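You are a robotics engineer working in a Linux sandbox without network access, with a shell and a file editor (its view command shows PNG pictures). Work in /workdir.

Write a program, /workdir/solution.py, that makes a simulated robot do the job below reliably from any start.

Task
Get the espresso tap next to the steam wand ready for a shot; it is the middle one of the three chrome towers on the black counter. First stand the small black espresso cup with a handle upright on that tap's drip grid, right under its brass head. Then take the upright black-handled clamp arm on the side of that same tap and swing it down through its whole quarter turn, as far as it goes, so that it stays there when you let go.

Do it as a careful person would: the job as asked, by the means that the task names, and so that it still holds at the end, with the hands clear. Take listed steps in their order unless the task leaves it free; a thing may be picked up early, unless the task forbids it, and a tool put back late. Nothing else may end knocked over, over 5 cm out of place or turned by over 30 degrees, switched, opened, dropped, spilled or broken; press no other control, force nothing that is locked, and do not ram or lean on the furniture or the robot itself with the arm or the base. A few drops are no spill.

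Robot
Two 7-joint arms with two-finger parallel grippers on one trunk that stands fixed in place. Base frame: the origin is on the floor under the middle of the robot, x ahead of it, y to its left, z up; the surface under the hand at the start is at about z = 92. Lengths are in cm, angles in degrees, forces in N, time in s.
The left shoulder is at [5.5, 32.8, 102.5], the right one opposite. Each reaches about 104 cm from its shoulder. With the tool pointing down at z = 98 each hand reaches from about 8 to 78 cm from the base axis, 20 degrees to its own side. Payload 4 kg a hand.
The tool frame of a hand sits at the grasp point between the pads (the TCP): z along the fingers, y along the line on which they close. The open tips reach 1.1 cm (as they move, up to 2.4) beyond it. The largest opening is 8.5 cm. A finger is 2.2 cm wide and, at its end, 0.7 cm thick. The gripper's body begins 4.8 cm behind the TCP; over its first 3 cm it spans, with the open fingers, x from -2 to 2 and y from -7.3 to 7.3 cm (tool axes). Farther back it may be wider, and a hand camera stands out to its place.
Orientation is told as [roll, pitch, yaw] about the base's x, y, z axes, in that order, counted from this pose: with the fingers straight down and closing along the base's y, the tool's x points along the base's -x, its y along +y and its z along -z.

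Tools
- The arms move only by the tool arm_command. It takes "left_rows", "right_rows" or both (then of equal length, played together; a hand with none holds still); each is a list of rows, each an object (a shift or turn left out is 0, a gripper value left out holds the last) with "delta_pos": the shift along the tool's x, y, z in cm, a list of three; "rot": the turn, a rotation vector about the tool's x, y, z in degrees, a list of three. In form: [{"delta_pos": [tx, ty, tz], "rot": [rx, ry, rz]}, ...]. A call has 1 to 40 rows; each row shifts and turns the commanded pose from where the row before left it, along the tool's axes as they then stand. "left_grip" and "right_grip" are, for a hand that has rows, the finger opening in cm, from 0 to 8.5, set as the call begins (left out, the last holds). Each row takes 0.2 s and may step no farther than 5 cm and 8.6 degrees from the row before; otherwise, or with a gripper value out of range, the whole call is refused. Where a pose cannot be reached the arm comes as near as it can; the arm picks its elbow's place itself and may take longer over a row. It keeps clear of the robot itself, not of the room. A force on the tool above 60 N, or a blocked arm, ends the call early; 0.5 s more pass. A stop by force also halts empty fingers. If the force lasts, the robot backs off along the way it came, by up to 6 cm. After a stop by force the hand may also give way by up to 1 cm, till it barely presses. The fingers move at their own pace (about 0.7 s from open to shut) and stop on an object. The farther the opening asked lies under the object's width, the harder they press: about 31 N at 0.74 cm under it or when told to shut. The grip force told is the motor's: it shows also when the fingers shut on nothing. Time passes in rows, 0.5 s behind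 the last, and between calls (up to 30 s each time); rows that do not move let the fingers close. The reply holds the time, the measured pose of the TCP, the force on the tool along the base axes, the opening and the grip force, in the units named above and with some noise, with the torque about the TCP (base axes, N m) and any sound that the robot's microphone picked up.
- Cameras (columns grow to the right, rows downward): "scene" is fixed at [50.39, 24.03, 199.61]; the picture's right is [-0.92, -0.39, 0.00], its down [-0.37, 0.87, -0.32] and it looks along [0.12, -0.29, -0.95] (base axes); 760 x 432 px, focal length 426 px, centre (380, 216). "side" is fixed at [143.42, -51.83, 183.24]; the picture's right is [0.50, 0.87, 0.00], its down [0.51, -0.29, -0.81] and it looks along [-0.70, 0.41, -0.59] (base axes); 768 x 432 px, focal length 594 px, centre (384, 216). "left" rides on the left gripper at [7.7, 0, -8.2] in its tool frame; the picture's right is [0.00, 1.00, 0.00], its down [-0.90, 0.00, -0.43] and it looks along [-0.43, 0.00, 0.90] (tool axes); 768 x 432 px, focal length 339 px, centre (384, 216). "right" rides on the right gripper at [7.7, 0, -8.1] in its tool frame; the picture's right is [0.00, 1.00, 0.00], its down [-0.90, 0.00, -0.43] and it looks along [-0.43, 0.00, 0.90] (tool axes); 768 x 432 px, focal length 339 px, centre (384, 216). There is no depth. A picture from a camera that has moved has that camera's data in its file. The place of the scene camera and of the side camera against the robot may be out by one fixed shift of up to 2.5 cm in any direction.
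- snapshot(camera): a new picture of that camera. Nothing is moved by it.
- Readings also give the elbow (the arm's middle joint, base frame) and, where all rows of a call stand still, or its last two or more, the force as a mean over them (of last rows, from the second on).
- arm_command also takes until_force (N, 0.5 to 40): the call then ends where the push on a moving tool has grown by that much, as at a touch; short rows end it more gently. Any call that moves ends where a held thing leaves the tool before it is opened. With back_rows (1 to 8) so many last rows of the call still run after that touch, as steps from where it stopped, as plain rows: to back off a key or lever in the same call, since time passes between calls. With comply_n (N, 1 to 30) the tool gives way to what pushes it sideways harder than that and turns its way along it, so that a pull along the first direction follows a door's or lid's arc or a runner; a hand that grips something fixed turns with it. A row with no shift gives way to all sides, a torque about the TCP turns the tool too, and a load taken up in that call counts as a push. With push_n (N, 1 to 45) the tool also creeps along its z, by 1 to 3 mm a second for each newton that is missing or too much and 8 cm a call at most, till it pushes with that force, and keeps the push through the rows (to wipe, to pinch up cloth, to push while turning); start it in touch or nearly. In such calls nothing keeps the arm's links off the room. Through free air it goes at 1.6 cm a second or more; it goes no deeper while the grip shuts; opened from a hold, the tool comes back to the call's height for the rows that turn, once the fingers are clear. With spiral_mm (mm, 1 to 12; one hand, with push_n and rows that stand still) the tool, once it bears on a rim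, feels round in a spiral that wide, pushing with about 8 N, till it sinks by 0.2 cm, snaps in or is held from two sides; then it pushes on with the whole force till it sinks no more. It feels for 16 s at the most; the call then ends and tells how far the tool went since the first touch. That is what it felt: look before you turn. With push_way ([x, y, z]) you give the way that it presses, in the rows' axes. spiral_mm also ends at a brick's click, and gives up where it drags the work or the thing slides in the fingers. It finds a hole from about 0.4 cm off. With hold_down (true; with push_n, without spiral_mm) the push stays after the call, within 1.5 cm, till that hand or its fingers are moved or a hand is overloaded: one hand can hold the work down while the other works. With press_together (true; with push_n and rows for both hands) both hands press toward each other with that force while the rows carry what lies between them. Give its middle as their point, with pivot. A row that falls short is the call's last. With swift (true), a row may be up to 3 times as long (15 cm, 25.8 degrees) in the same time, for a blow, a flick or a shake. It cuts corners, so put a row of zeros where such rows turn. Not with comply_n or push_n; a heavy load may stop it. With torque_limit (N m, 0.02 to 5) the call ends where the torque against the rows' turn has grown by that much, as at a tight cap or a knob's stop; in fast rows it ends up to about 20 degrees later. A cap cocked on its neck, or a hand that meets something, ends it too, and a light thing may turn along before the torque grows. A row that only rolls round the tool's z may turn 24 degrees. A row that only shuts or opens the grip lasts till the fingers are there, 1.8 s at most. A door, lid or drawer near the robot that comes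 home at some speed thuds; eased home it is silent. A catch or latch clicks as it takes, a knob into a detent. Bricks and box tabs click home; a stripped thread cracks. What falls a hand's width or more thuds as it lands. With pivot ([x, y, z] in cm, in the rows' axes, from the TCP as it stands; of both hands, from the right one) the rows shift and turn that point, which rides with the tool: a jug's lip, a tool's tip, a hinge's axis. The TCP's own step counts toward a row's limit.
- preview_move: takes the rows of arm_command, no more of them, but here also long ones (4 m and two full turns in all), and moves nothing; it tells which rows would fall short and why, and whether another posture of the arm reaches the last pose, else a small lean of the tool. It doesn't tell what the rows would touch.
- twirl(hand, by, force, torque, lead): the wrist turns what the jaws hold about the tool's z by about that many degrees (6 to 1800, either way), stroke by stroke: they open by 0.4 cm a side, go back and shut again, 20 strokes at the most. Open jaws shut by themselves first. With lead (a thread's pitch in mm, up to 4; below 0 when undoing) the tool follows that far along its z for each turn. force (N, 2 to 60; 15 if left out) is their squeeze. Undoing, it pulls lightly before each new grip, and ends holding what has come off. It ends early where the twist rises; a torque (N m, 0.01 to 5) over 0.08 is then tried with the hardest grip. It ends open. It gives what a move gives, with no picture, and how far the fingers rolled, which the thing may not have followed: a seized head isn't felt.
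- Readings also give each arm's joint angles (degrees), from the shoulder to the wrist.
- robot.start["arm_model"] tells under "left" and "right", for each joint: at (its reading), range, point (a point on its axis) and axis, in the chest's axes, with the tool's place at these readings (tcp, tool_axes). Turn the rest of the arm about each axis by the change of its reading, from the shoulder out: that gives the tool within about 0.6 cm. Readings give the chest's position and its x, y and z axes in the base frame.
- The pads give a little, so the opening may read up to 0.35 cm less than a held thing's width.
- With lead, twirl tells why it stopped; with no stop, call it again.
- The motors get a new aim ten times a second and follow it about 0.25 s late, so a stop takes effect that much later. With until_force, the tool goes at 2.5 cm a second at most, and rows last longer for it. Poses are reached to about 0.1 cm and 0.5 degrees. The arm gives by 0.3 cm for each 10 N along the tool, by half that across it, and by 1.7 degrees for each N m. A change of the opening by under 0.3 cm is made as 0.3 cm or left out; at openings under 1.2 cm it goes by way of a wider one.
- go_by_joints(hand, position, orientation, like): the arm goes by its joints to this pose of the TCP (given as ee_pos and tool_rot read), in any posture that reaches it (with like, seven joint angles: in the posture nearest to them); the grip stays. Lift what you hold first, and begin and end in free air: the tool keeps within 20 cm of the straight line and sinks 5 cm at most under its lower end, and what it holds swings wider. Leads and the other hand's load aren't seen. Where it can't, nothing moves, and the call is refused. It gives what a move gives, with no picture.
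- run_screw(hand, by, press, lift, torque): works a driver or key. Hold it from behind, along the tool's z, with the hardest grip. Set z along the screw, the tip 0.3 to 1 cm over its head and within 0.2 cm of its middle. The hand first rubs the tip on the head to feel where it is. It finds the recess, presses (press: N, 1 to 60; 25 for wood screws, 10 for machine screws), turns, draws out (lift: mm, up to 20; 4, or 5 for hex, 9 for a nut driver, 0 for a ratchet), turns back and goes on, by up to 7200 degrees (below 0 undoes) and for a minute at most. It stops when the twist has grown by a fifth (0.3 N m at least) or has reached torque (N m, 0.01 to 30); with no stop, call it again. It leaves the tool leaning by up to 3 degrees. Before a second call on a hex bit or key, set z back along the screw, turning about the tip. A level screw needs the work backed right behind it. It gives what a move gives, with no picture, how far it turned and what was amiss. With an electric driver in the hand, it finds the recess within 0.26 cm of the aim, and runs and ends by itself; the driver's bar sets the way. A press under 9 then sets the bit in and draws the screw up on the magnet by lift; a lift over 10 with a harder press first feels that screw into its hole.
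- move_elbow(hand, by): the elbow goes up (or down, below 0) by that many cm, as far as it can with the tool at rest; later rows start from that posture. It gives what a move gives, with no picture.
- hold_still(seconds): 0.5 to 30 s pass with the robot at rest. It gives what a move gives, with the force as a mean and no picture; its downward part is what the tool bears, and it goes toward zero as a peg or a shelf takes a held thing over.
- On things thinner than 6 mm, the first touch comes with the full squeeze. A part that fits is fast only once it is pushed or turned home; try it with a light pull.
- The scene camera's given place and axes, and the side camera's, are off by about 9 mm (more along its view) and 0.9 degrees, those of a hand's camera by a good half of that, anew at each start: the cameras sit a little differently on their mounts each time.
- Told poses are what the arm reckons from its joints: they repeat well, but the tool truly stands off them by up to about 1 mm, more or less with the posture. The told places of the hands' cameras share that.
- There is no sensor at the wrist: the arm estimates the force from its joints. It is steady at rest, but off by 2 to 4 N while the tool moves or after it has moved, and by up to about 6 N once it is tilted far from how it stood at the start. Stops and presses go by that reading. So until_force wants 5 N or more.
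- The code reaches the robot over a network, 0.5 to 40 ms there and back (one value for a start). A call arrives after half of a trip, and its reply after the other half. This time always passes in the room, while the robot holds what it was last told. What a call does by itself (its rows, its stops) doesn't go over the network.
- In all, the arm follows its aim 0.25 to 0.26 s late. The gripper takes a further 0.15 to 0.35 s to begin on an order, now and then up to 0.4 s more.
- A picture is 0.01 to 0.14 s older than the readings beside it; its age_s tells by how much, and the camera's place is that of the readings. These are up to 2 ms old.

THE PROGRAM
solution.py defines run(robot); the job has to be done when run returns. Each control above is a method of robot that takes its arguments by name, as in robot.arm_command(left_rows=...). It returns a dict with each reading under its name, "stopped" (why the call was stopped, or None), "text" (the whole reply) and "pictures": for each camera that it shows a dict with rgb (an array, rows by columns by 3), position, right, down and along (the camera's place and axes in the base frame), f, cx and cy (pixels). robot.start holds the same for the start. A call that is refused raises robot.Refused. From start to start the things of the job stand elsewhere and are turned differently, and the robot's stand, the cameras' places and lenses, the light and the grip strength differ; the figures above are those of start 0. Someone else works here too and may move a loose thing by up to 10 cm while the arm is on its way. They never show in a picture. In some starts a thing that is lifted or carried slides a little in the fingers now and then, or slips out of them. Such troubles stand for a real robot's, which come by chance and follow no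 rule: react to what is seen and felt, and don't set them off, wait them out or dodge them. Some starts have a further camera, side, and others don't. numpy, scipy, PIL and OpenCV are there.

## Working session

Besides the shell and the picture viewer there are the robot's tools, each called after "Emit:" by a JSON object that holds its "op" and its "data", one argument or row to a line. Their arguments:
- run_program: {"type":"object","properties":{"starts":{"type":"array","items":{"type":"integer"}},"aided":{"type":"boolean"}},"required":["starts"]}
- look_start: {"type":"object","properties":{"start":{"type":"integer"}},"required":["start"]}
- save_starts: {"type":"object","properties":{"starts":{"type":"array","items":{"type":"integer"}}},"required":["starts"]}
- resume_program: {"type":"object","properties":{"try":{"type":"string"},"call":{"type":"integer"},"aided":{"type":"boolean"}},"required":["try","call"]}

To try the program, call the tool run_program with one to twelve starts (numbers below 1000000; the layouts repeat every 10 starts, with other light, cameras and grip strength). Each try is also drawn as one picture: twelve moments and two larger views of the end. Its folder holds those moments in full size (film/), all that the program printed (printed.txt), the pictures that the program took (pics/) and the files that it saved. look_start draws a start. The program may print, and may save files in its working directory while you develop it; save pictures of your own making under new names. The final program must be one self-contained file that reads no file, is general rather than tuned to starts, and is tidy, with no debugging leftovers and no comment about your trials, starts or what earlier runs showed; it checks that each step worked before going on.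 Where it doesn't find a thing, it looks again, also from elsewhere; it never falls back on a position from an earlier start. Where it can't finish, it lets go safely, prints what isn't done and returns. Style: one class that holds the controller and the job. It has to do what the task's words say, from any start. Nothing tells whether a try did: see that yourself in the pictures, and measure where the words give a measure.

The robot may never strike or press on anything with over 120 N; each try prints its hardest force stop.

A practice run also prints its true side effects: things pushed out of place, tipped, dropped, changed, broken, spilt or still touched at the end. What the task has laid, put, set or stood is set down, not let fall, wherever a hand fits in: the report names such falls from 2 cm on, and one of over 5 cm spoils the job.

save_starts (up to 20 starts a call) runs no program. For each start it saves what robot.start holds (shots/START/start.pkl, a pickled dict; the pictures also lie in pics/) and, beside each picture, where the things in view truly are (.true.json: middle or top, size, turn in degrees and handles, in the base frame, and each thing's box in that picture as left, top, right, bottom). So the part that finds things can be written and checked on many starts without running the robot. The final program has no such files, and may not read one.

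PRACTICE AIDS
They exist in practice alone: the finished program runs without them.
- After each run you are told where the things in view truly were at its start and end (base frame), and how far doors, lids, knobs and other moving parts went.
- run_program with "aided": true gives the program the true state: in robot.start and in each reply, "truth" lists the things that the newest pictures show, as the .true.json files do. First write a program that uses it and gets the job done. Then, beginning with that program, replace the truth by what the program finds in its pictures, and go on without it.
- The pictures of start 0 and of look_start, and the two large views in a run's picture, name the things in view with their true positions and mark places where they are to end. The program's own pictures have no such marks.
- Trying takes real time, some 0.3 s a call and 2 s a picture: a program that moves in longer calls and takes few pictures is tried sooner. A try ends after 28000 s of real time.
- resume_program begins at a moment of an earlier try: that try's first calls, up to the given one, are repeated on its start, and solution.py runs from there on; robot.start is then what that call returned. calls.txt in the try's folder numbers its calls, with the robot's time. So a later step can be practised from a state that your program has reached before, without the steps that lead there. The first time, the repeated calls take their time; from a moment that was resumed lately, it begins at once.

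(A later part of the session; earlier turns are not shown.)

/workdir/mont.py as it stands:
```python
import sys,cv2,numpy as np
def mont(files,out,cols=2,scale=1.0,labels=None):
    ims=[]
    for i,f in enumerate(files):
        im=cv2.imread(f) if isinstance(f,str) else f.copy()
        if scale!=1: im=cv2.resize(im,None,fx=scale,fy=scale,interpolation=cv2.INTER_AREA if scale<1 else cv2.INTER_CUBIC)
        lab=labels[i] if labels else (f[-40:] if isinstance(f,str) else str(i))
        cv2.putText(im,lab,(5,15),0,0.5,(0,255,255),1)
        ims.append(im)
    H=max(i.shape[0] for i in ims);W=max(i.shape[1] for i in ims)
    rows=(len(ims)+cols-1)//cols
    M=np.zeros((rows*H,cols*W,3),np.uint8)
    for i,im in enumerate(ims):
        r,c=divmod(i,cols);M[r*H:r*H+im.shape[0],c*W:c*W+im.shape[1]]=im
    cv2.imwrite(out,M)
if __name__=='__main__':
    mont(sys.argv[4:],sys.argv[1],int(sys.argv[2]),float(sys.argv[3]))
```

View /workdir/v/m1.png

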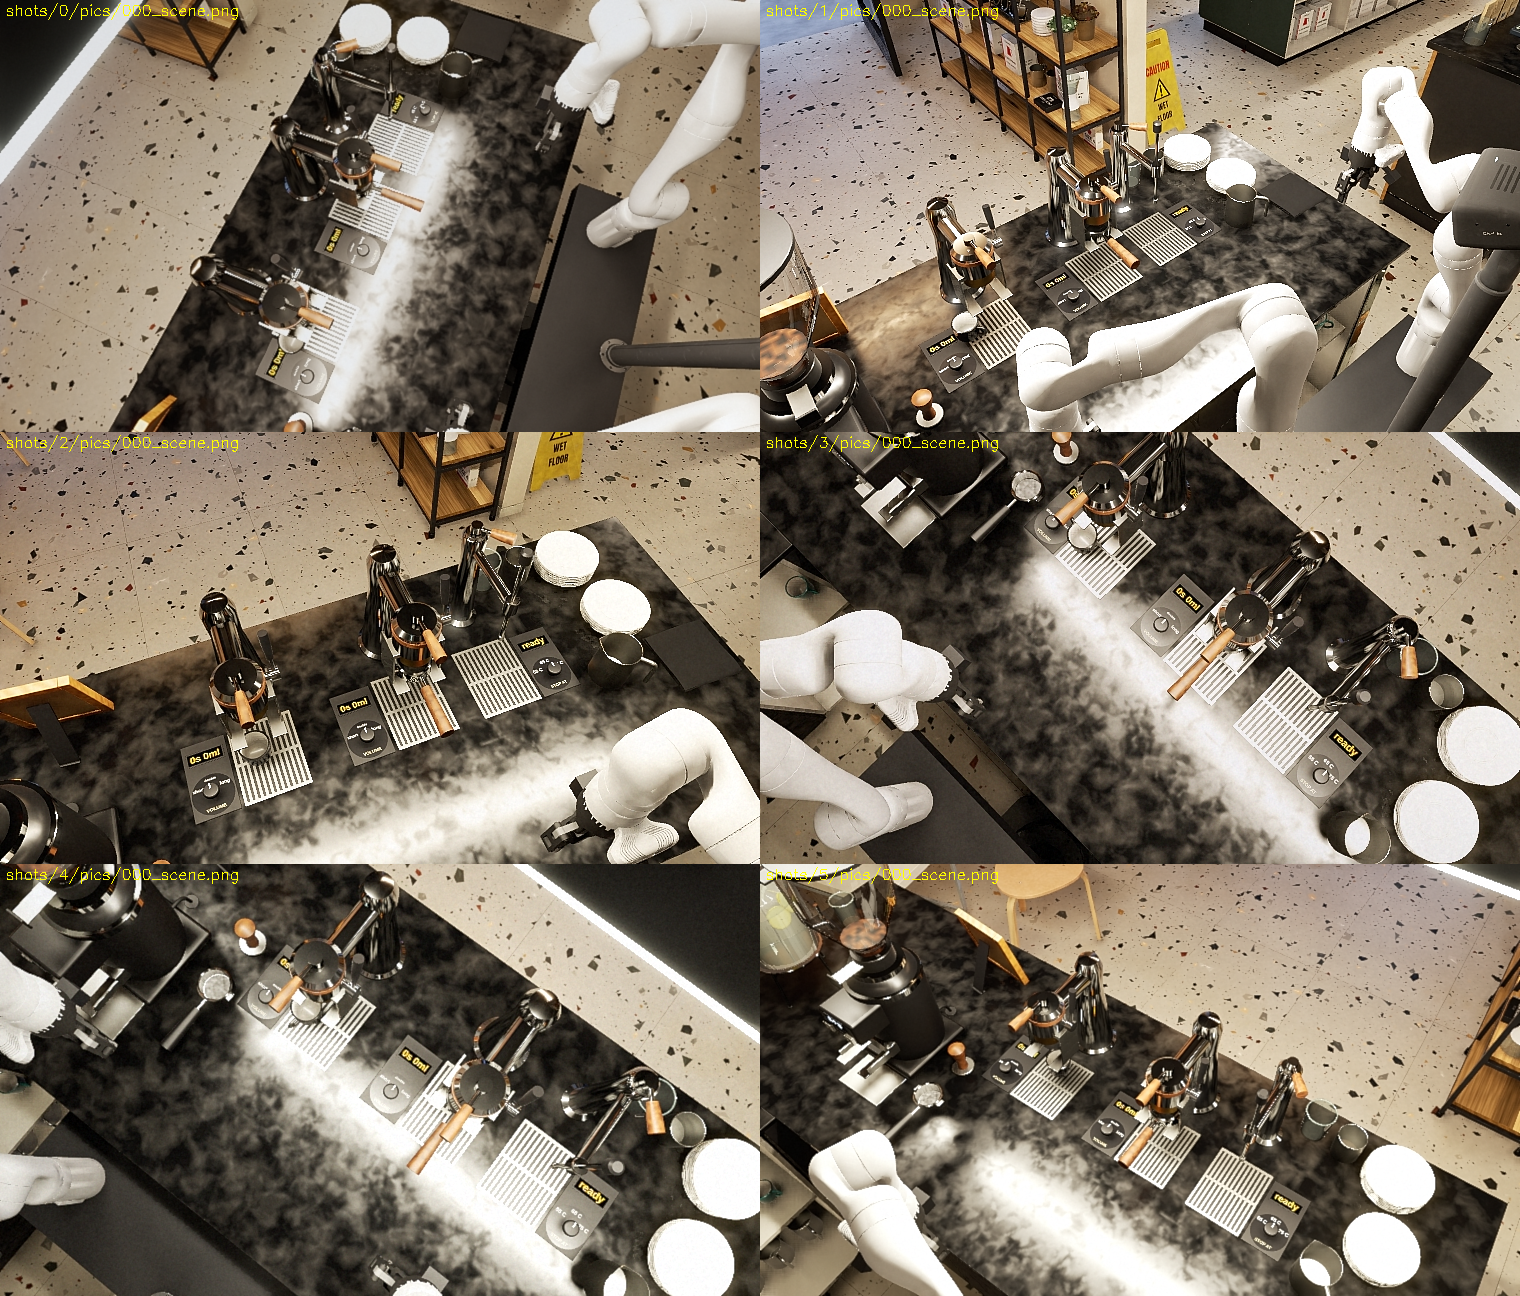

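View /workdir/v/m2.png

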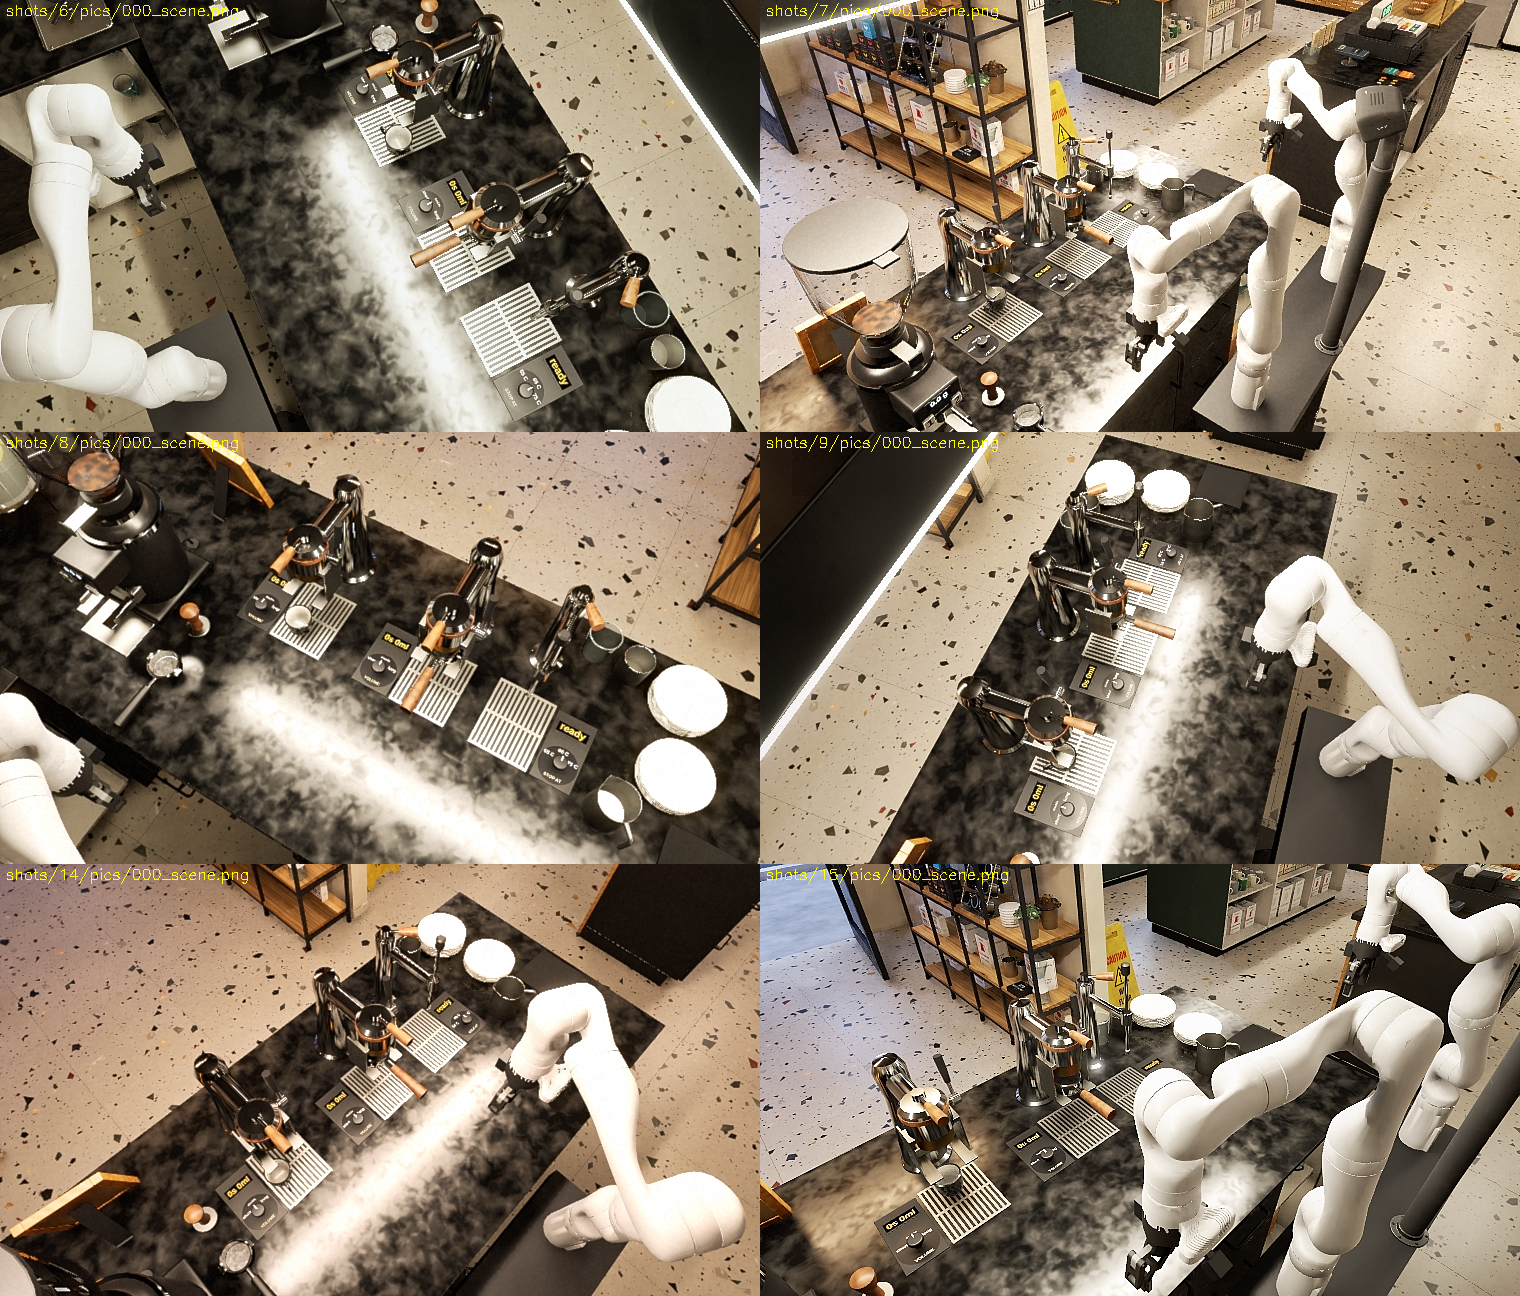

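View /workdir/v/m3.png

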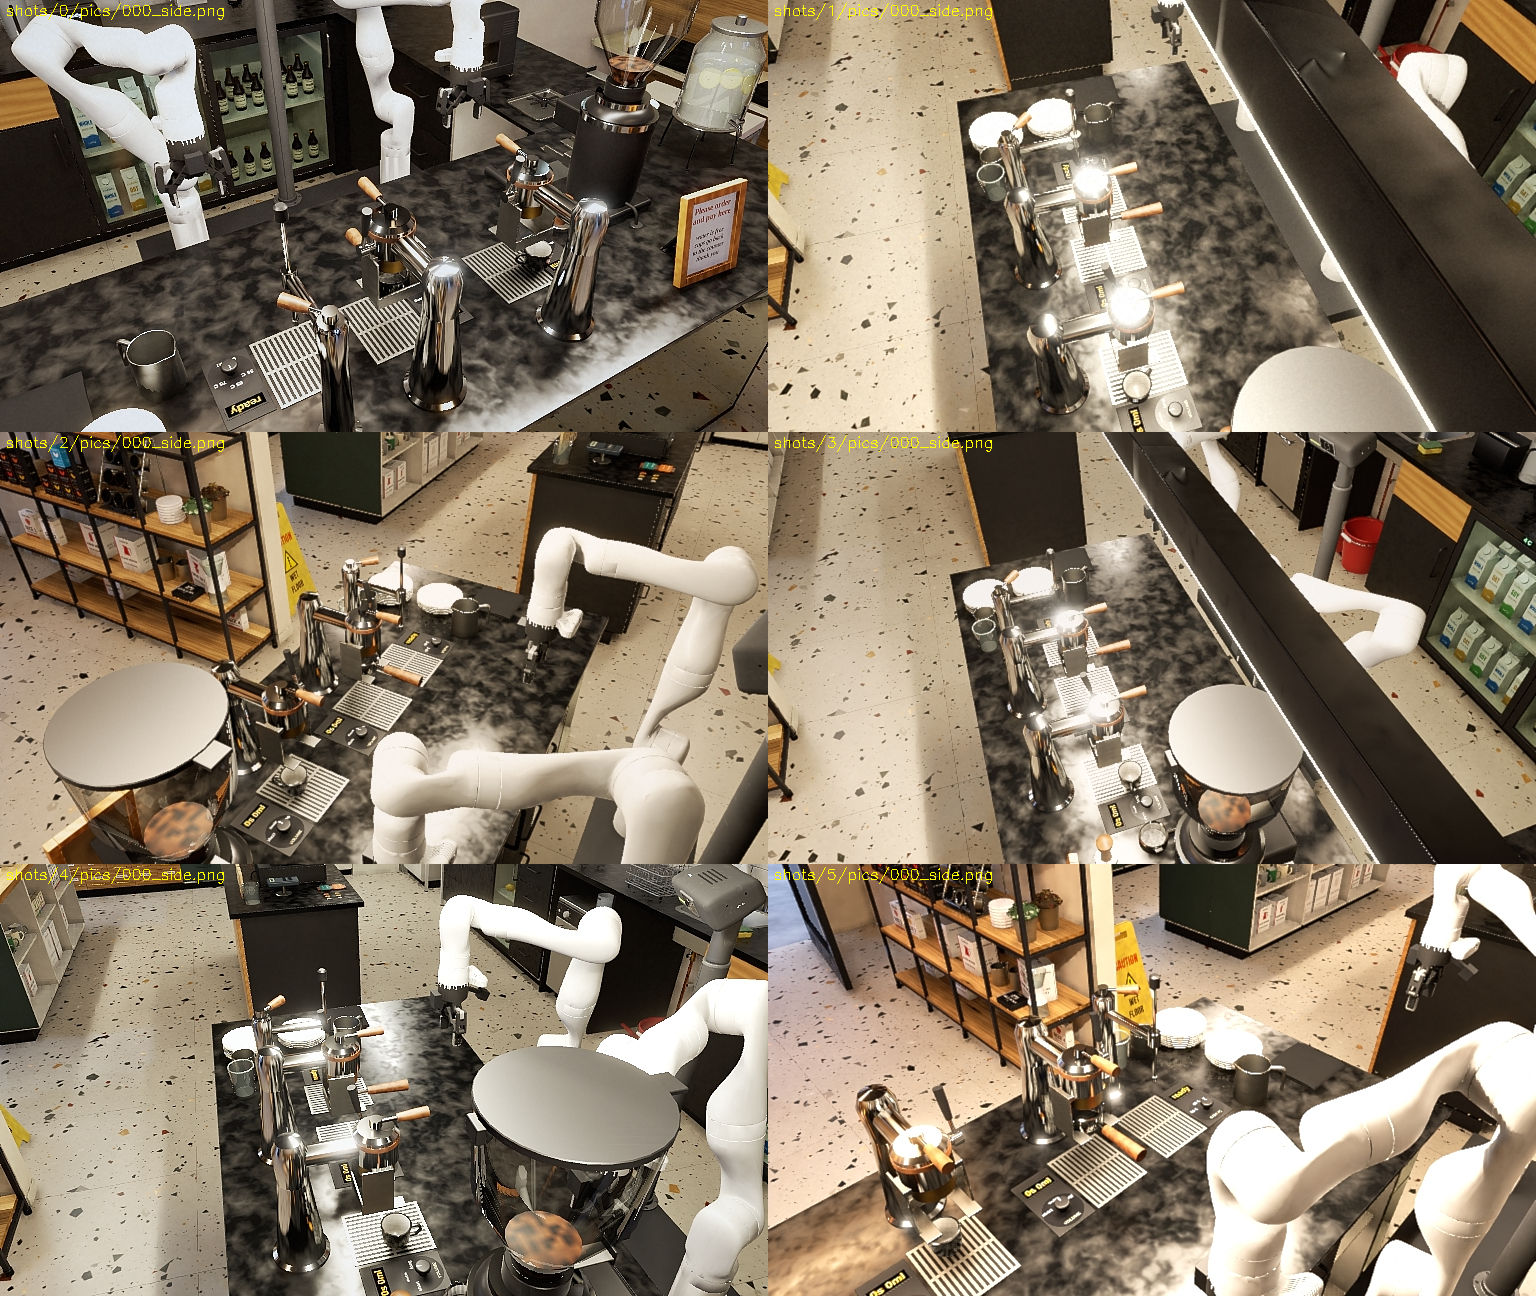

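```bash
cd /workdir; cat > lib.py <<'E'
import numpy as np, pickle
from scipy.spatial.transform import Rotation as Rot
R0=np.diag([-1.,1.,-1.])
def rpy2R(r): return Rot.from_euler('xyz',r,degrees=True).as_matrix()@R0
def R2rpy(R): return Rot.from_matrix(R@R0).as_euler('xyz',degrees=True)
def aim(yaw,dip,roll=0):
    """fingers point along azimuth yaw, dip below the horizontal, camera on top"""
    y,d=np.radians([yaw,dip])
    z=np.array([np.cos(y)*np.cos(d),np.sin(y)*np.cos(d),-np.sin(d)])
    x=np.array([np.cos(y)*np.sin(d),np.sin(y)*np.sin(d),np.cos(d)])
    return np.c_[x,np.cross(z,x),z]@Rot.from_euler('z',roll,degrees=True).as_matrix()
class Arm:
    def __init__(s,start,hand):
        m=start['arm_model'][hand]
        C=np.array(start['chest axes']).T; c=np.array(start['chest position'])
        s.at=np.array(m['at']); s.rng=np.array(m['range'])
        s.pt=np.array(m['point'])@C.T+c; s.ax=np.array(m['axis'])@C.T; s.ax/=np.linalg.norm(s.ax,axis=1)[:,None]
        s.tcp=C@m['tcp']+c; s.R=Rot.from_matrix(C@np.array(m['tool_axes']).T).as_matrix()
    def fk(s,q):
        R=np.eye(3);t=np.zeros(3);P=[];A=[]
        for i in range(7):
            P.append(R@s.pt[i]+t);A.append(R@s.ax[i])
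            Ri=Rot.from_rotvec(s.ax[i]*np.radians(q[i]-s.at[i])).as_matrix()
            t=t+R@(s.pt[i]-Ri@s.pt[i]);R=R@Ri
        return R@s.tcp+t,R@s.R,np.array(P),np.array(A)
    def ik(s,p,R,q0,it=60):
        q=np.array(q0,float)
        for _ in range(it):
            pp,RR,P,A=s.fk(q)
            e=np.r_[p-pp,30*Rot.from_matrix(R@RR.T).as_rotvec()]
            if np.linalg.norm(e)<0.02: return q
            J=np.r_[np.cross(A,pp-P).T,30*A.T]
            dq=np.degrees(J.T@np.linalg.solve(J@J.T+np.eye(6),e))
            dq*=min(1,15/np.abs(dq).max())
            q=np.clip(q+dq,s.rng[:,0]+2,s.rng[:,1]-2)
        return None
def pose(rd,h): return np.array(rd[h+'_ee_pos']),rpy2R(rd[h+'_tool_rot'])
def rows_between(p0,R0_,p1,R1,step=3.,turn=6.):
    rv=Rot.from_matrix(R0_.T@R1).as_rotvec()
    n=max(1,int(np.ceil(np.linalg.norm(p1-p0)/step)),int(np.ceil(np.degrees(np.linalg.norm(rv))/turn)))
    rows=[];R=R0_
    for i in range(n):
        rows.append({'delta_pos':list(map(float,R.T@(p1-p0)/n)),'rot':list(map(float,np.degrees(rv/n)))})
        R=R@Rot.from_rotvec(rv/n).as_matrix()
    return rows
def project(pic,P):
    d=np.asarray(P,float)-pic['position']
    z=d@pic['along']
    return np.stack([pic['cx']+pic['f']*(d@pic['right'])/z,pic['cy']+pic['f']*(d@pic['down'])/z],-1)
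def ray(pic,u,v):
    d=np.array(pic['along'])+(u-pic['cx'])/pic['f']*np.array(pic['right'])+(v-pic['cy'])/pic['f']*np.array(pic['down'])
    return d/np.linalg.norm(d)
def onplane(pic,u,v,k,val):
    d=ray(pic,u,v);o=np.array(pic['position']);return o+d*(val-o[k])/d[k]
E
cat > solution.py <<'E'
import sys; sys.path.insert(0,'/workdir')
import numpy as np, pickle
from scipy.spatial.transform import Rotation as Rot
E
sed -n '3,200p' lib.py >> solution.py
cat >> solution.py <<'E'
def run(robot):
    st=robot.start; rd=st; shots=[]
    def go(h,p,R,joints=False,**k):
        nonlocal rd
        p=np.array(p,float)
        if joints:
            rd=robot.go_by_joints(hand=h,position=list(p),orientation=list(R2rpy(R)))
        else:
            rows=rows_between(*pose(rd,h),p,R)
            for i in range(0,len(rows),40): rd=robot.arm_command(**{h+'_rows':rows[i:i+40]},**k)
        print(h,p,rd['time'],rd['stopped'],rd[h+'_ee_pos'],rd[h+'_joint angles'],rd[h+'_elbow'],list(rd.get('pictures',{})))
    def snap(c):
        r=robot.snapshot(camera=c); shots.append((c,{k:v for k,v in r.items()}))
    go('left',[40,25,125],aim(0,60),True)
    print(rd['text'])
    go('right',[40,-25,125],aim(0,60),True)
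    snap('left');snap('right');snap('scene')
    go('left',[45,23.5,112],aim(0,10));snap('left')
    go('right',[45,-14.7,115],aim(0,0));snap('right')
    go('left',[56,23.5,99],aim(0,10));snap('left')
    go('right',[56,-22,112],aim(35,0));snap('right')
    go('right',[58,-24,99],aim(45,10));snap('right');snap('side');snap('scene')
    go('right',[50,-24,115],aim(20,10))
    go('right',[62,-16,132],aim(0,45));snap('right')
    go('left',[50,23.5,112],aim(0,10))
    go('left',[60,8,112],aim(45,0));snap('left')
    go('left',[40,15,125],aim(-60,10))
    go('right',[40,-20,125],aim(0,0))
    snap('left');snap('scene');snap('side')
    go('left',[38,0,125],aim(-75,0));snap('left')
    go('right',[40,-20,130],aim(0,0,-90));snap('left')
    go('right',[40,-20,130],aim(0,0,-90),right_grip=3.0);
    rd=robot.hold_still(seconds=1);snap('left')
    pickle.dump(shots,open('shots.pkl','wb'))
E
```

```text
(no output)
```

Emit:
{"op": "run_program", "data": {
  "starts": [0],
  "aided": true
}}

```text
start 0: the program ran to its end; ended at 48 s after 35 calls; force stops 0; side effects: none; picture: runs/002_start0/film.png
truly, at the start (base frame, cm): espresso cup middle [73.1, 28.4, 95.1], turned -107.0 degrees; right espresso tap drip tray top [73.0, -8.5, 92.3], turned -90.0 degrees; right espresso tap clamp lever middle [74.6, -14.7, 119.4], turned to 0.0 degrees (shut 0.0, open 85.0); portafilter middle [46.2, 45.0, 93.6], turned -90.0 degrees; hand tamper middle [64.4, 45.5, 96.5], turned 90.0 degrees; left espresso tap paddle middle [69.1, 23.5, 122.1], turned to 0.0 degrees (shut 0.0, open 50.0); espresso grinder hopper gate middle [54.1, 62.0, 124.0], slid to 0.0 (shut 0.0, open 3.0); milk jug middle [61.5, -52.8, 97.0], turned -140.0 degrees; left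 espresso tap volume dial middle [67.2, 35.5, 93.9], turned to 60.0 degrees (shut 0.0, open 120.0); steam tower stop at dial middle [67.2, -40.0, 93.9], turned to 60.0 degrees (shut 0.0, open 120.0); steam wand middle [73.0, -28.0, 120.5], slid to 0.0 (shut 0.0, open 9.8); left espresso tap shower head middle [73.0, 23.5, 113.4], slid to 0.0 (shut 0.0, open 2.7); left espresso tap clamp lever middle [74.6, 17.3, 119.4], turned to 0.0 degrees (shut 0.0, open 85.0); right espresso tap paddle middle [69.1, -8.5, 122.1], turned to 0.0 degrees (shut 0.0, open 50.0); portafilter middle [66.8, -8.5, 106.1], turned -90.0 degrees; right espresso tap shower head middle [73.0, -8.5, 113.4], slid to 0.0 (shut 0.0, open 2.7)
truly, at the end (base frame, cm): espresso cup middle [73.1, 28.4, 95.1], turned -107.0 degrees; right espresso tap drip tray top [73.0, -8.5, 92.3], turned -90.0 degrees; right espresso tap clamp lever middle [74.6, -14.7, 119.4], turned to 0.0 degrees (shut 0.0, open 85.0); right espresso tap paddle middle [69.1, -8.5, 122.1], turned to 0.0 degrees (shut 0.0, open 50.0); steam wand middle [73.0, -28.0, 120.5], slid to 0.0 (shut 0.0, open 9.8); right espresso tap shower head middle [73.0, -8.5, 113.4], slid to 0.0 (shut 0.0, open 2.7); left espresso tap paddle middle [69.1, 23.5, 122.1], turned to 0.0 degrees (shut 0.0, open 50.0); portafilter middle [66.8, -8.5, 106.1], turned -90.0 degrees; left espresso tap clamp lever middle [74.6, 17.3, 119.4], turned to 0.0 degrees (shut 0.0, open 85.0); right espresso tap volume dial middle [67.2, 3.5, 93.9], turned to 60.0 degrees (shut 0.0, open 120.0); left espresso tap shower head middle [73.0, 23.5, 113.4], slid to 0.0 (shut 0.0, open 2.7)
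truly, parts that move: right espresso tap clamp lever turns from 0 (shut) to 85 (open) degrees: 0 at the start, 0 to 0 on the way, 0 at the end; left espresso tap paddle turns from 0 (shut) to 50 (open) degrees: 0 at the start, 0 to 0 on the way, 0 at the end; espresso grinder hopper gate slides from 0 (shut) to 30 (open) mm: 0 at the start, 0 to 0 on the way, 0 at the end; left espresso tap volume dial turns from 0 (shut) to 120 (open) degrees: 60 at the start, 60 to 60 on the way, 60 at the end; steam tower stop at dial turns from 0 (shut) to 120 (open) degrees: 60 at the start, 60 to 60 on the way, 60 at the end; steam wand slides from 0 (shut) to 98 (open) mm: 0 at the start, 0 to 0 on the way, 0 at the end; left espresso tap shower head slides from 0 (shut) to 27 (open) mm: 0 at the start, 0 to 0 on the way, 0 at the end; left espresso tap clamp lever turns from 0 (shut) to 85 (open) degrees: 0 at the start, 0 to 0 on the way, 0 at the end
7, 0.13]
left_opening: 8.53
left_finger_force: 0.2
left_joint angles: [15.6, -13.8, -4.7, 88.0, 9.1, 77.5, -20.3]
left_elbow: [-3.59, 36.2, 143.3]
right_ee_pos: [37.32, -33.49, 112.91]
right_tool_rot: [0.1, 0.1, 0.2]
right_wrist_force: [-0.6, 1.2, 0.3]
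right_wrist_torque: [-0.16, -0.04, -0.01]
right_opening: 8.53
right_finger_force: 0.1
right_joint angles: [104.7, -28.1, 69.9, 92.9, 26.3, 96.8, 146.3]
right_elbow: [11.8, -51.39, 139.87]
chest position: [0.03, 0.01, 102.47]
chest axes: [[1.0, 0.0, 0.0], [0.0, 1.0, 0.0], [0.0, 0.0, 1.0]]
right [ 40. -25. 125.] 15.1 None [39.97, -25.01, 125.02] [-38.6, -18.9, -34.8, 87.2, -12.2, 78.4, 1.6] [-5.28, -24.8, 142.22] []
left [ 45.   23.5 112. ] 17.8 None [44.45, 23.63, 113.76] [-48.0, -38.4, -46.6, 145.0, 44.4, -20.9, -66.6] [-12.31, 13.8, 135.1] []
right [ 45.  -14.7 115. ] 20.6 None [45.05, -14.74, 114.98] [-56.3, -43.9, -83.3, 144.9, -31.6, -35.5, -19.6] [-11.38, -8.91, 132.3] []
left [56.  23.5 99. ] 21.4 None [45.14, 23.49, 113.22] [-52.0, -38.3, -49.5, 145.1, 42.7, -23.3, -65.6] [-10.91, 12.6, 135.19] []
right [ 56. -22. 112.] 22.1 None [45.16, -14.62, 115.05] [-56.4, -44.0, -83.0, 144.7, -30.9, -35.2, -20.1] [-11.4, -8.9, 132.3] []
right [ 58. -24.  99.] 22.8 None [45.39, -14.65, 114.94] [-56.9, -44.1, -82.0, 144.8, -27.3, -34.9, -22.6] [-11.2, -8.7, 132.19] []
right [ 50. -24. 115.] 23.6 None [45.48, -14.76, 114.93] [-57.2, -43.8, -82.1, 144.9, -27.0, -35.3, -22.7] [-10.91, -8.7, 132.39] []
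right [ 62. -16. 132.] 26.4 None [62.11, -15.81, 131.94] [-112.8, -24.9, -97.4, 57.7, -29.1, 71.3, 2.0] [11.9, -15.6, 140.41] []
left [ 50.   23.5 112. ] 27.3 None [46.03, 23.48, 113.15] [-54.6, -37.1, -52.4, 144.9, 37.7, -24.5, -60.9] [-9.61, 12.4, 135.7] []
left [ 60.   8. 112.] 32.7 None [51.42, 17.57, 112.67] [-71.3, -36.8, -99.3, 127.1, -84.1, -29.6, 33.1] [-3.48, 9.0, 135.8] []
left [ 40.  15. 125.] 36.6 None [39.96, 15.05, 125.03] [97.8, -61.0, 43.4, 127.1, 47.0, 22.7, -9.1] [11.73, 69.11, 123.31] []
right [ 40. -20. 125.] 39.2 None [39.9, -20.05, 124.99] [-23.6, -44.6, -41.4, 140.5, -37.0, -12.4, 8.3] [-21.62, -21.71, 132.1] []
left [ 38.   0. 125.] 41.0 None [37.89, -0.02, 125.08] [119.1, -48.4, 65.7, 130.2, 51.1, -11.0, -7.0] [21.88, 59.69, 130.81] []
right [ 40. -20. 130.] 44.8 None [39.96, -20.02, 130.05] [-25.4, -47.3, -34.7, 132.5, 10.7, -0.9, 54.2] [-22.41, -20.2, 130.71] []
right [ 40. -20. 130.] 46.0 None [40.03, -19.99, 129.98] [-24.8, -46.8, -34.3, 132.6, 11.3, -1.2, 54.7] [-22.31, -20.61, 131.02] []
```

```bash
cd /workdir; ls runs/002_start0 runs/002_start0/pics | head -80; cat runs/002_start0/calls.txt | cut -c1-200; head -12 runs/002_start0/printed.txt
```

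```text
runs/002_start0:
calls.txt
film
film.png
pics
printed.txt
shots.pkl
solution.py

runs/002_start0/pics:
000_left.json
000_left.png
000_right.json
000_right.png
000_scene.json
000_scene.png
000_side.json
000_side.png
005_left.json
005_left.png
006_right.json
006_right.png
007_scene.json
007_scene.png
009_left.json
009_left.png
012_right.json
012_right.png
014_left.json
014_left.png
016_right.json
016_right.png
018_right.json
018_right.png
019_side.json
019_side.png
020_scene.json
020_scene.png
023_right.json
023_right.png
027_left.json
027_left.png
031_left.json
031_left.png
032_scene.json
032_scene.png
033_side.json
033_side.png
035_left.json
035_left.png
038_left.json
038_left.png
041_left.json
041_left.png
1 7.2 s go_by_joints
2 15.1 s go_by_joints
3 15.1 s snapshot
4 15.2 s snapshot
5 15.2 s snapshot
6 17.8 s arm_command
7 17.8 s snapshot
8 20.6 s arm_command
9 20.6 s snapshot
10 21.4 s arm_command
11 21.4 s snapshot
12 22.1 s arm_command
13 22.1 s snapshot
14 22.8 s arm_command
15 22.8 s snapshot
16 22.8 s snapshot
17 22.9 s snapshot
18 23.6 s arm_command
19 26.4 s arm_command
20 26.5 s snapshot
21 27.3 s arm_command
22 32.7 s arm_command
23 32.7 s snapshot
24 36.6 s arm_command
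25 39.2 s arm_command
26 39.2 s snapshot
27 39.3 s snapshot
28 39.3 s snapshot
29 41.0 s arm_command
30 41.0 s snapshot
31 44.8 s arm_command
32 44.8 s snapshot
33 46.0 s arm_command
34 47.5 s hold_still
35 47.5 s snapshot
left [ 40.  25. 125.] 7.2 None [40.04, 24.98, 125.01] [15.6, -13.8, -4.7, 88.0, 9.1, 77.5, -20.3] [-3.59, 36.2, 143.3] []
time: 7.2
left_ee_pos: [40.04, 24.98, 125.01]
left_tool_rot: [0.1, 30.0, -179.8]
left_wrist_force: [-0.1, -1.6, 0.8]
left_wrist_torque: [0.2, 0.07, 0.13]
left_opening: 8.53
left_finger_force: 0.2
left_joint angles: [15.6, -13.8, -4.7, 88.0, 9.1, 77.5, -20.3]
left_elbow: [-3.59, 36.2, 143.3]
right_ee_pos: [37.32, -33.49, 112.91]
right_tool_rot: [0.1, 0.1, 0.2]
```

View /workdir/runs/002_start0/film.png

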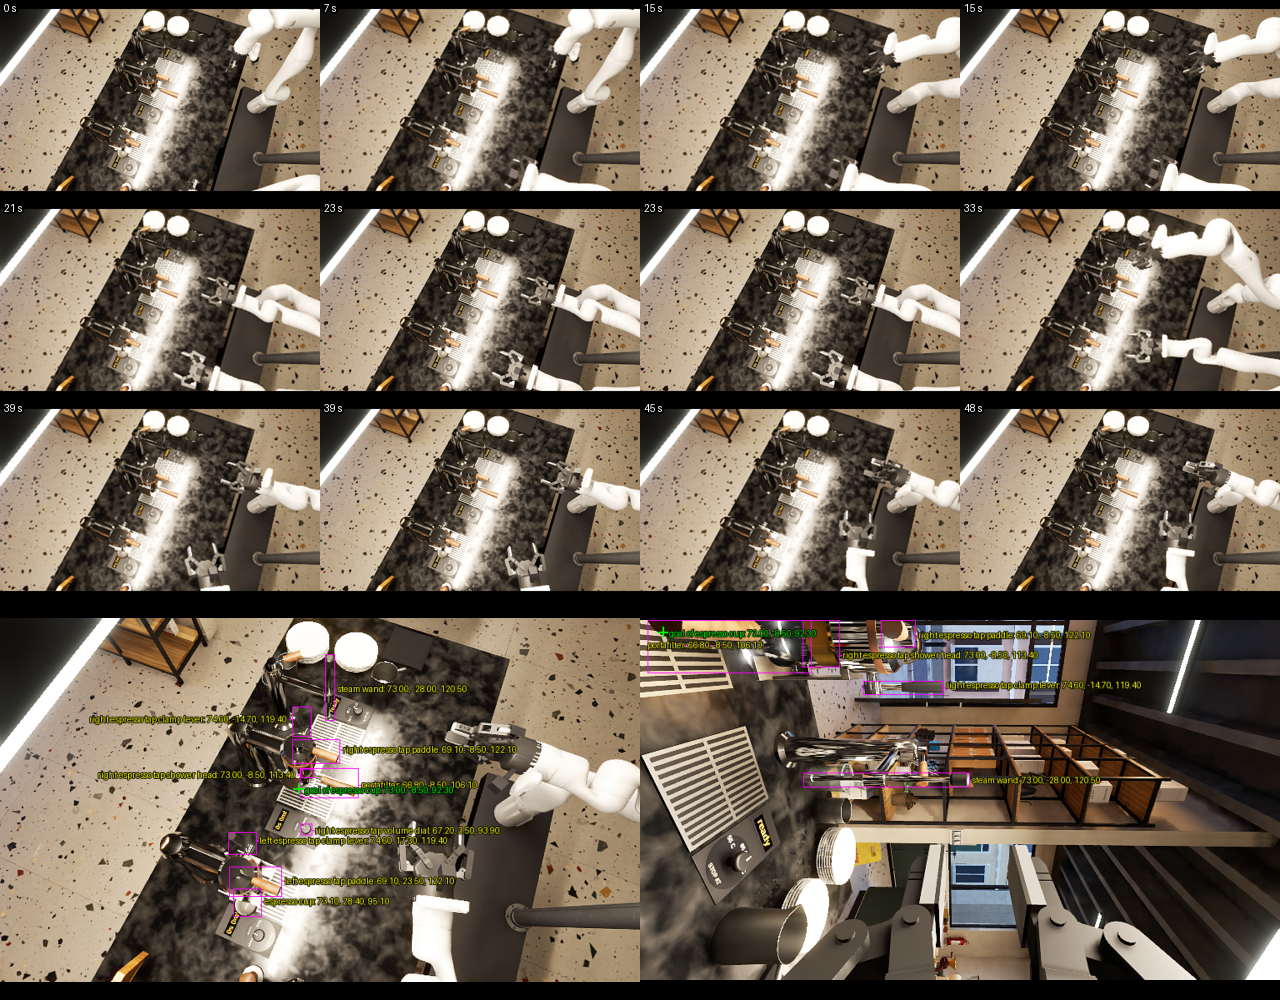

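```bash
cd /workdir; P=runs/002_start0/pics; python3 mont.py v/m1.png 2 1 $P/{005_left,006_right,009_left,012_right,023_right,027_left}.png; python3 mont.py v/m2.png 2 1 $P/{031_left,033_side,035_left,038_left,041_left,019_side}.png
```

```text
(no output)
```

View /workdir/v/m1.png

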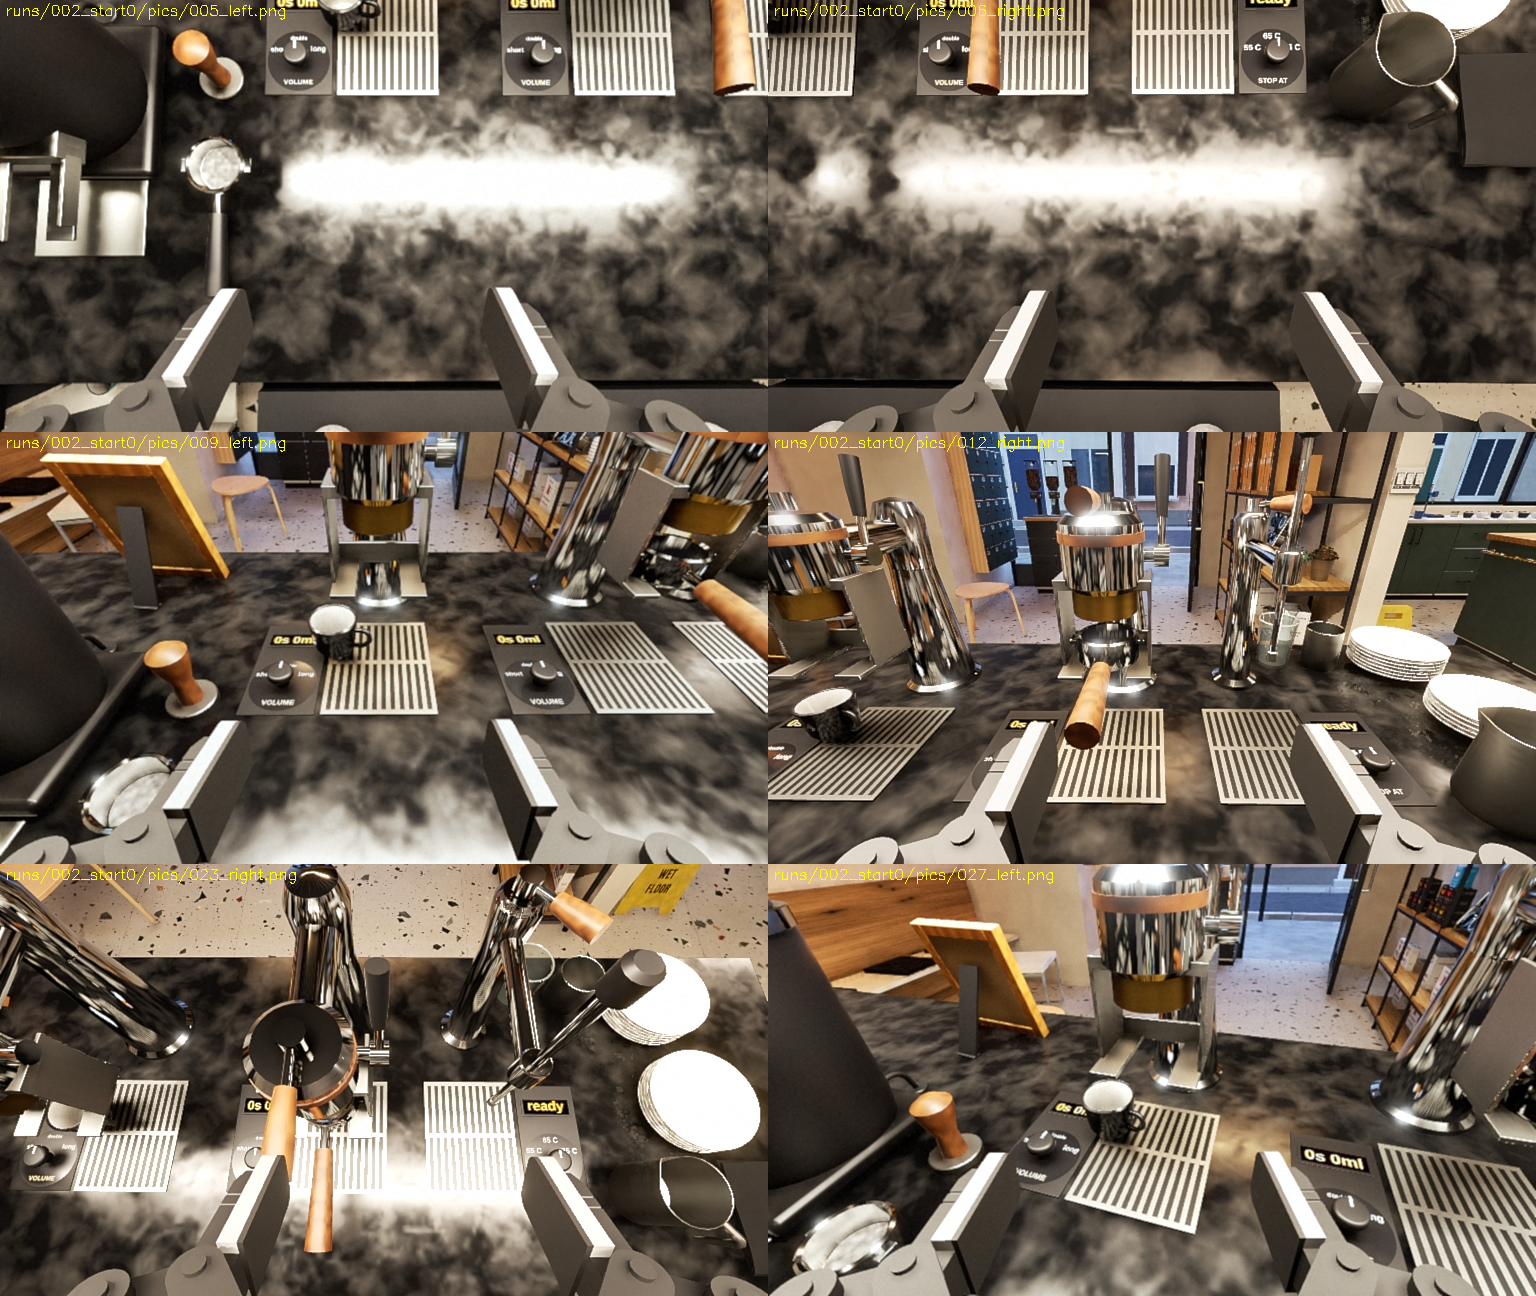

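View /workdir/v/m2.png

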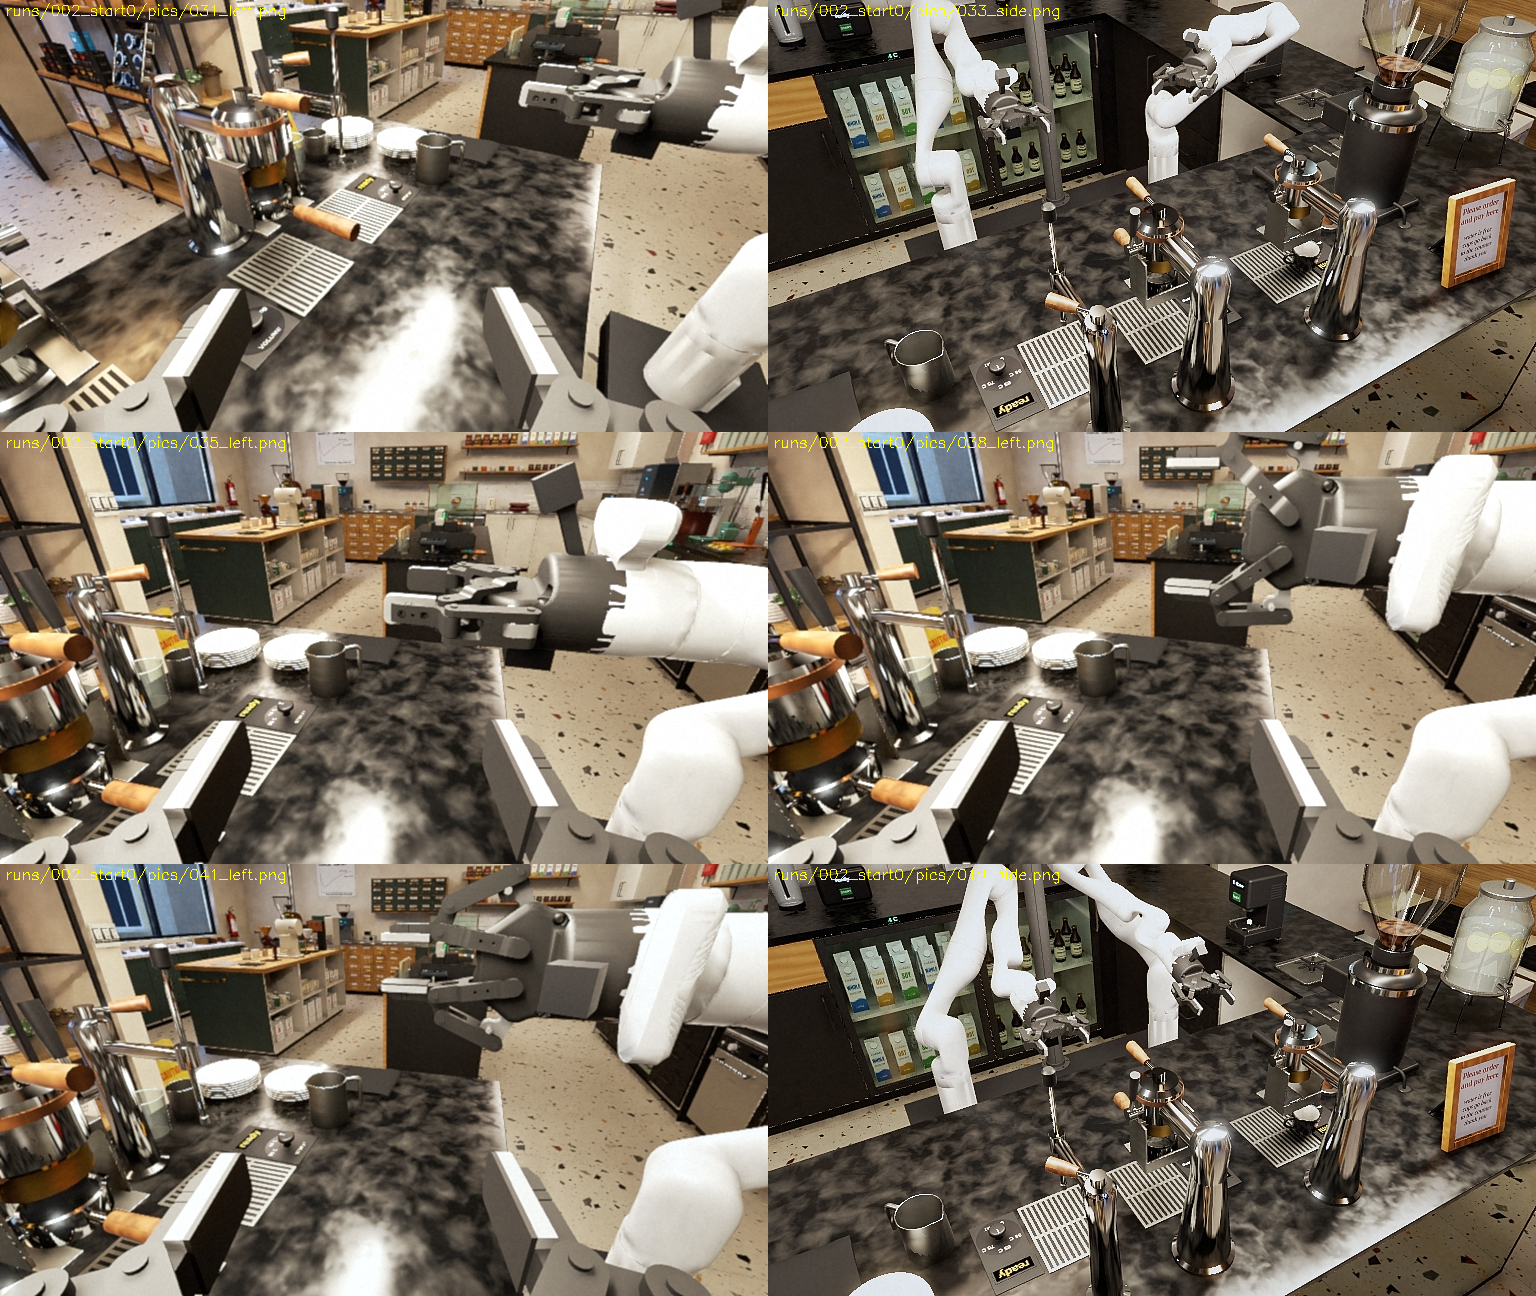

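```bash
cd /workdir; cat >> lib.py <<'E'
import cv2, json
def load(path):
    path=path[:-4] if path.endswith('.png') else path
    p=json.load(open(path+'.json'))
    for k in ('position','right','down','along'): p[k]=np.array(p[k])
    p['rgb']=cv2.imread(path+'.png')[:,:,::-1].copy()
    return p
def ortho(pic,x0,x1,y0,y1,res,z=92.3):
    xs=np.arange(x1,x0,-res);ys=np.arange(y1,y0,-res)
    X,Y=np.meshgrid(xs,ys,indexing='ij')
    uv=project(pic,np.stack([X,Y,np.full_like(X,z)],-1)).astype(np.float32)
    return cv2.remap(pic['rgb'],uv[...,0],uv[...,1],cv2.INTER_CUBIC)
E
python3 - <<'E'
from lib import *
from mont import mont
P='runs/002_start0/pics/'
ims=[]
for n in ['009_left','012_right','023_right']:
    p=load(P+n)
    o=ortho(p,60,84,-48,44,0.06)[:,:,::-1].copy()
    for y in range(-45,44,5):
        c=int((44-y)/0.06);cv2.line(o,(c,0),(c,12),(0,255,0));cv2.putText(o,str(y),(c+2,25),0,0.4,(0,255,0))
    for x in range(62,84,2):
        r=int((84-x)/0.06);cv2.line(o,(0,r),(12,r),(0,255,0));cv2.putText(o,str(x),(14,r+4),0,0.4,(0,255,0))
    ims.append(o)
mont(ims,'v/m1.png',1,1,['']*3)
E
```

```text
(no output)
```

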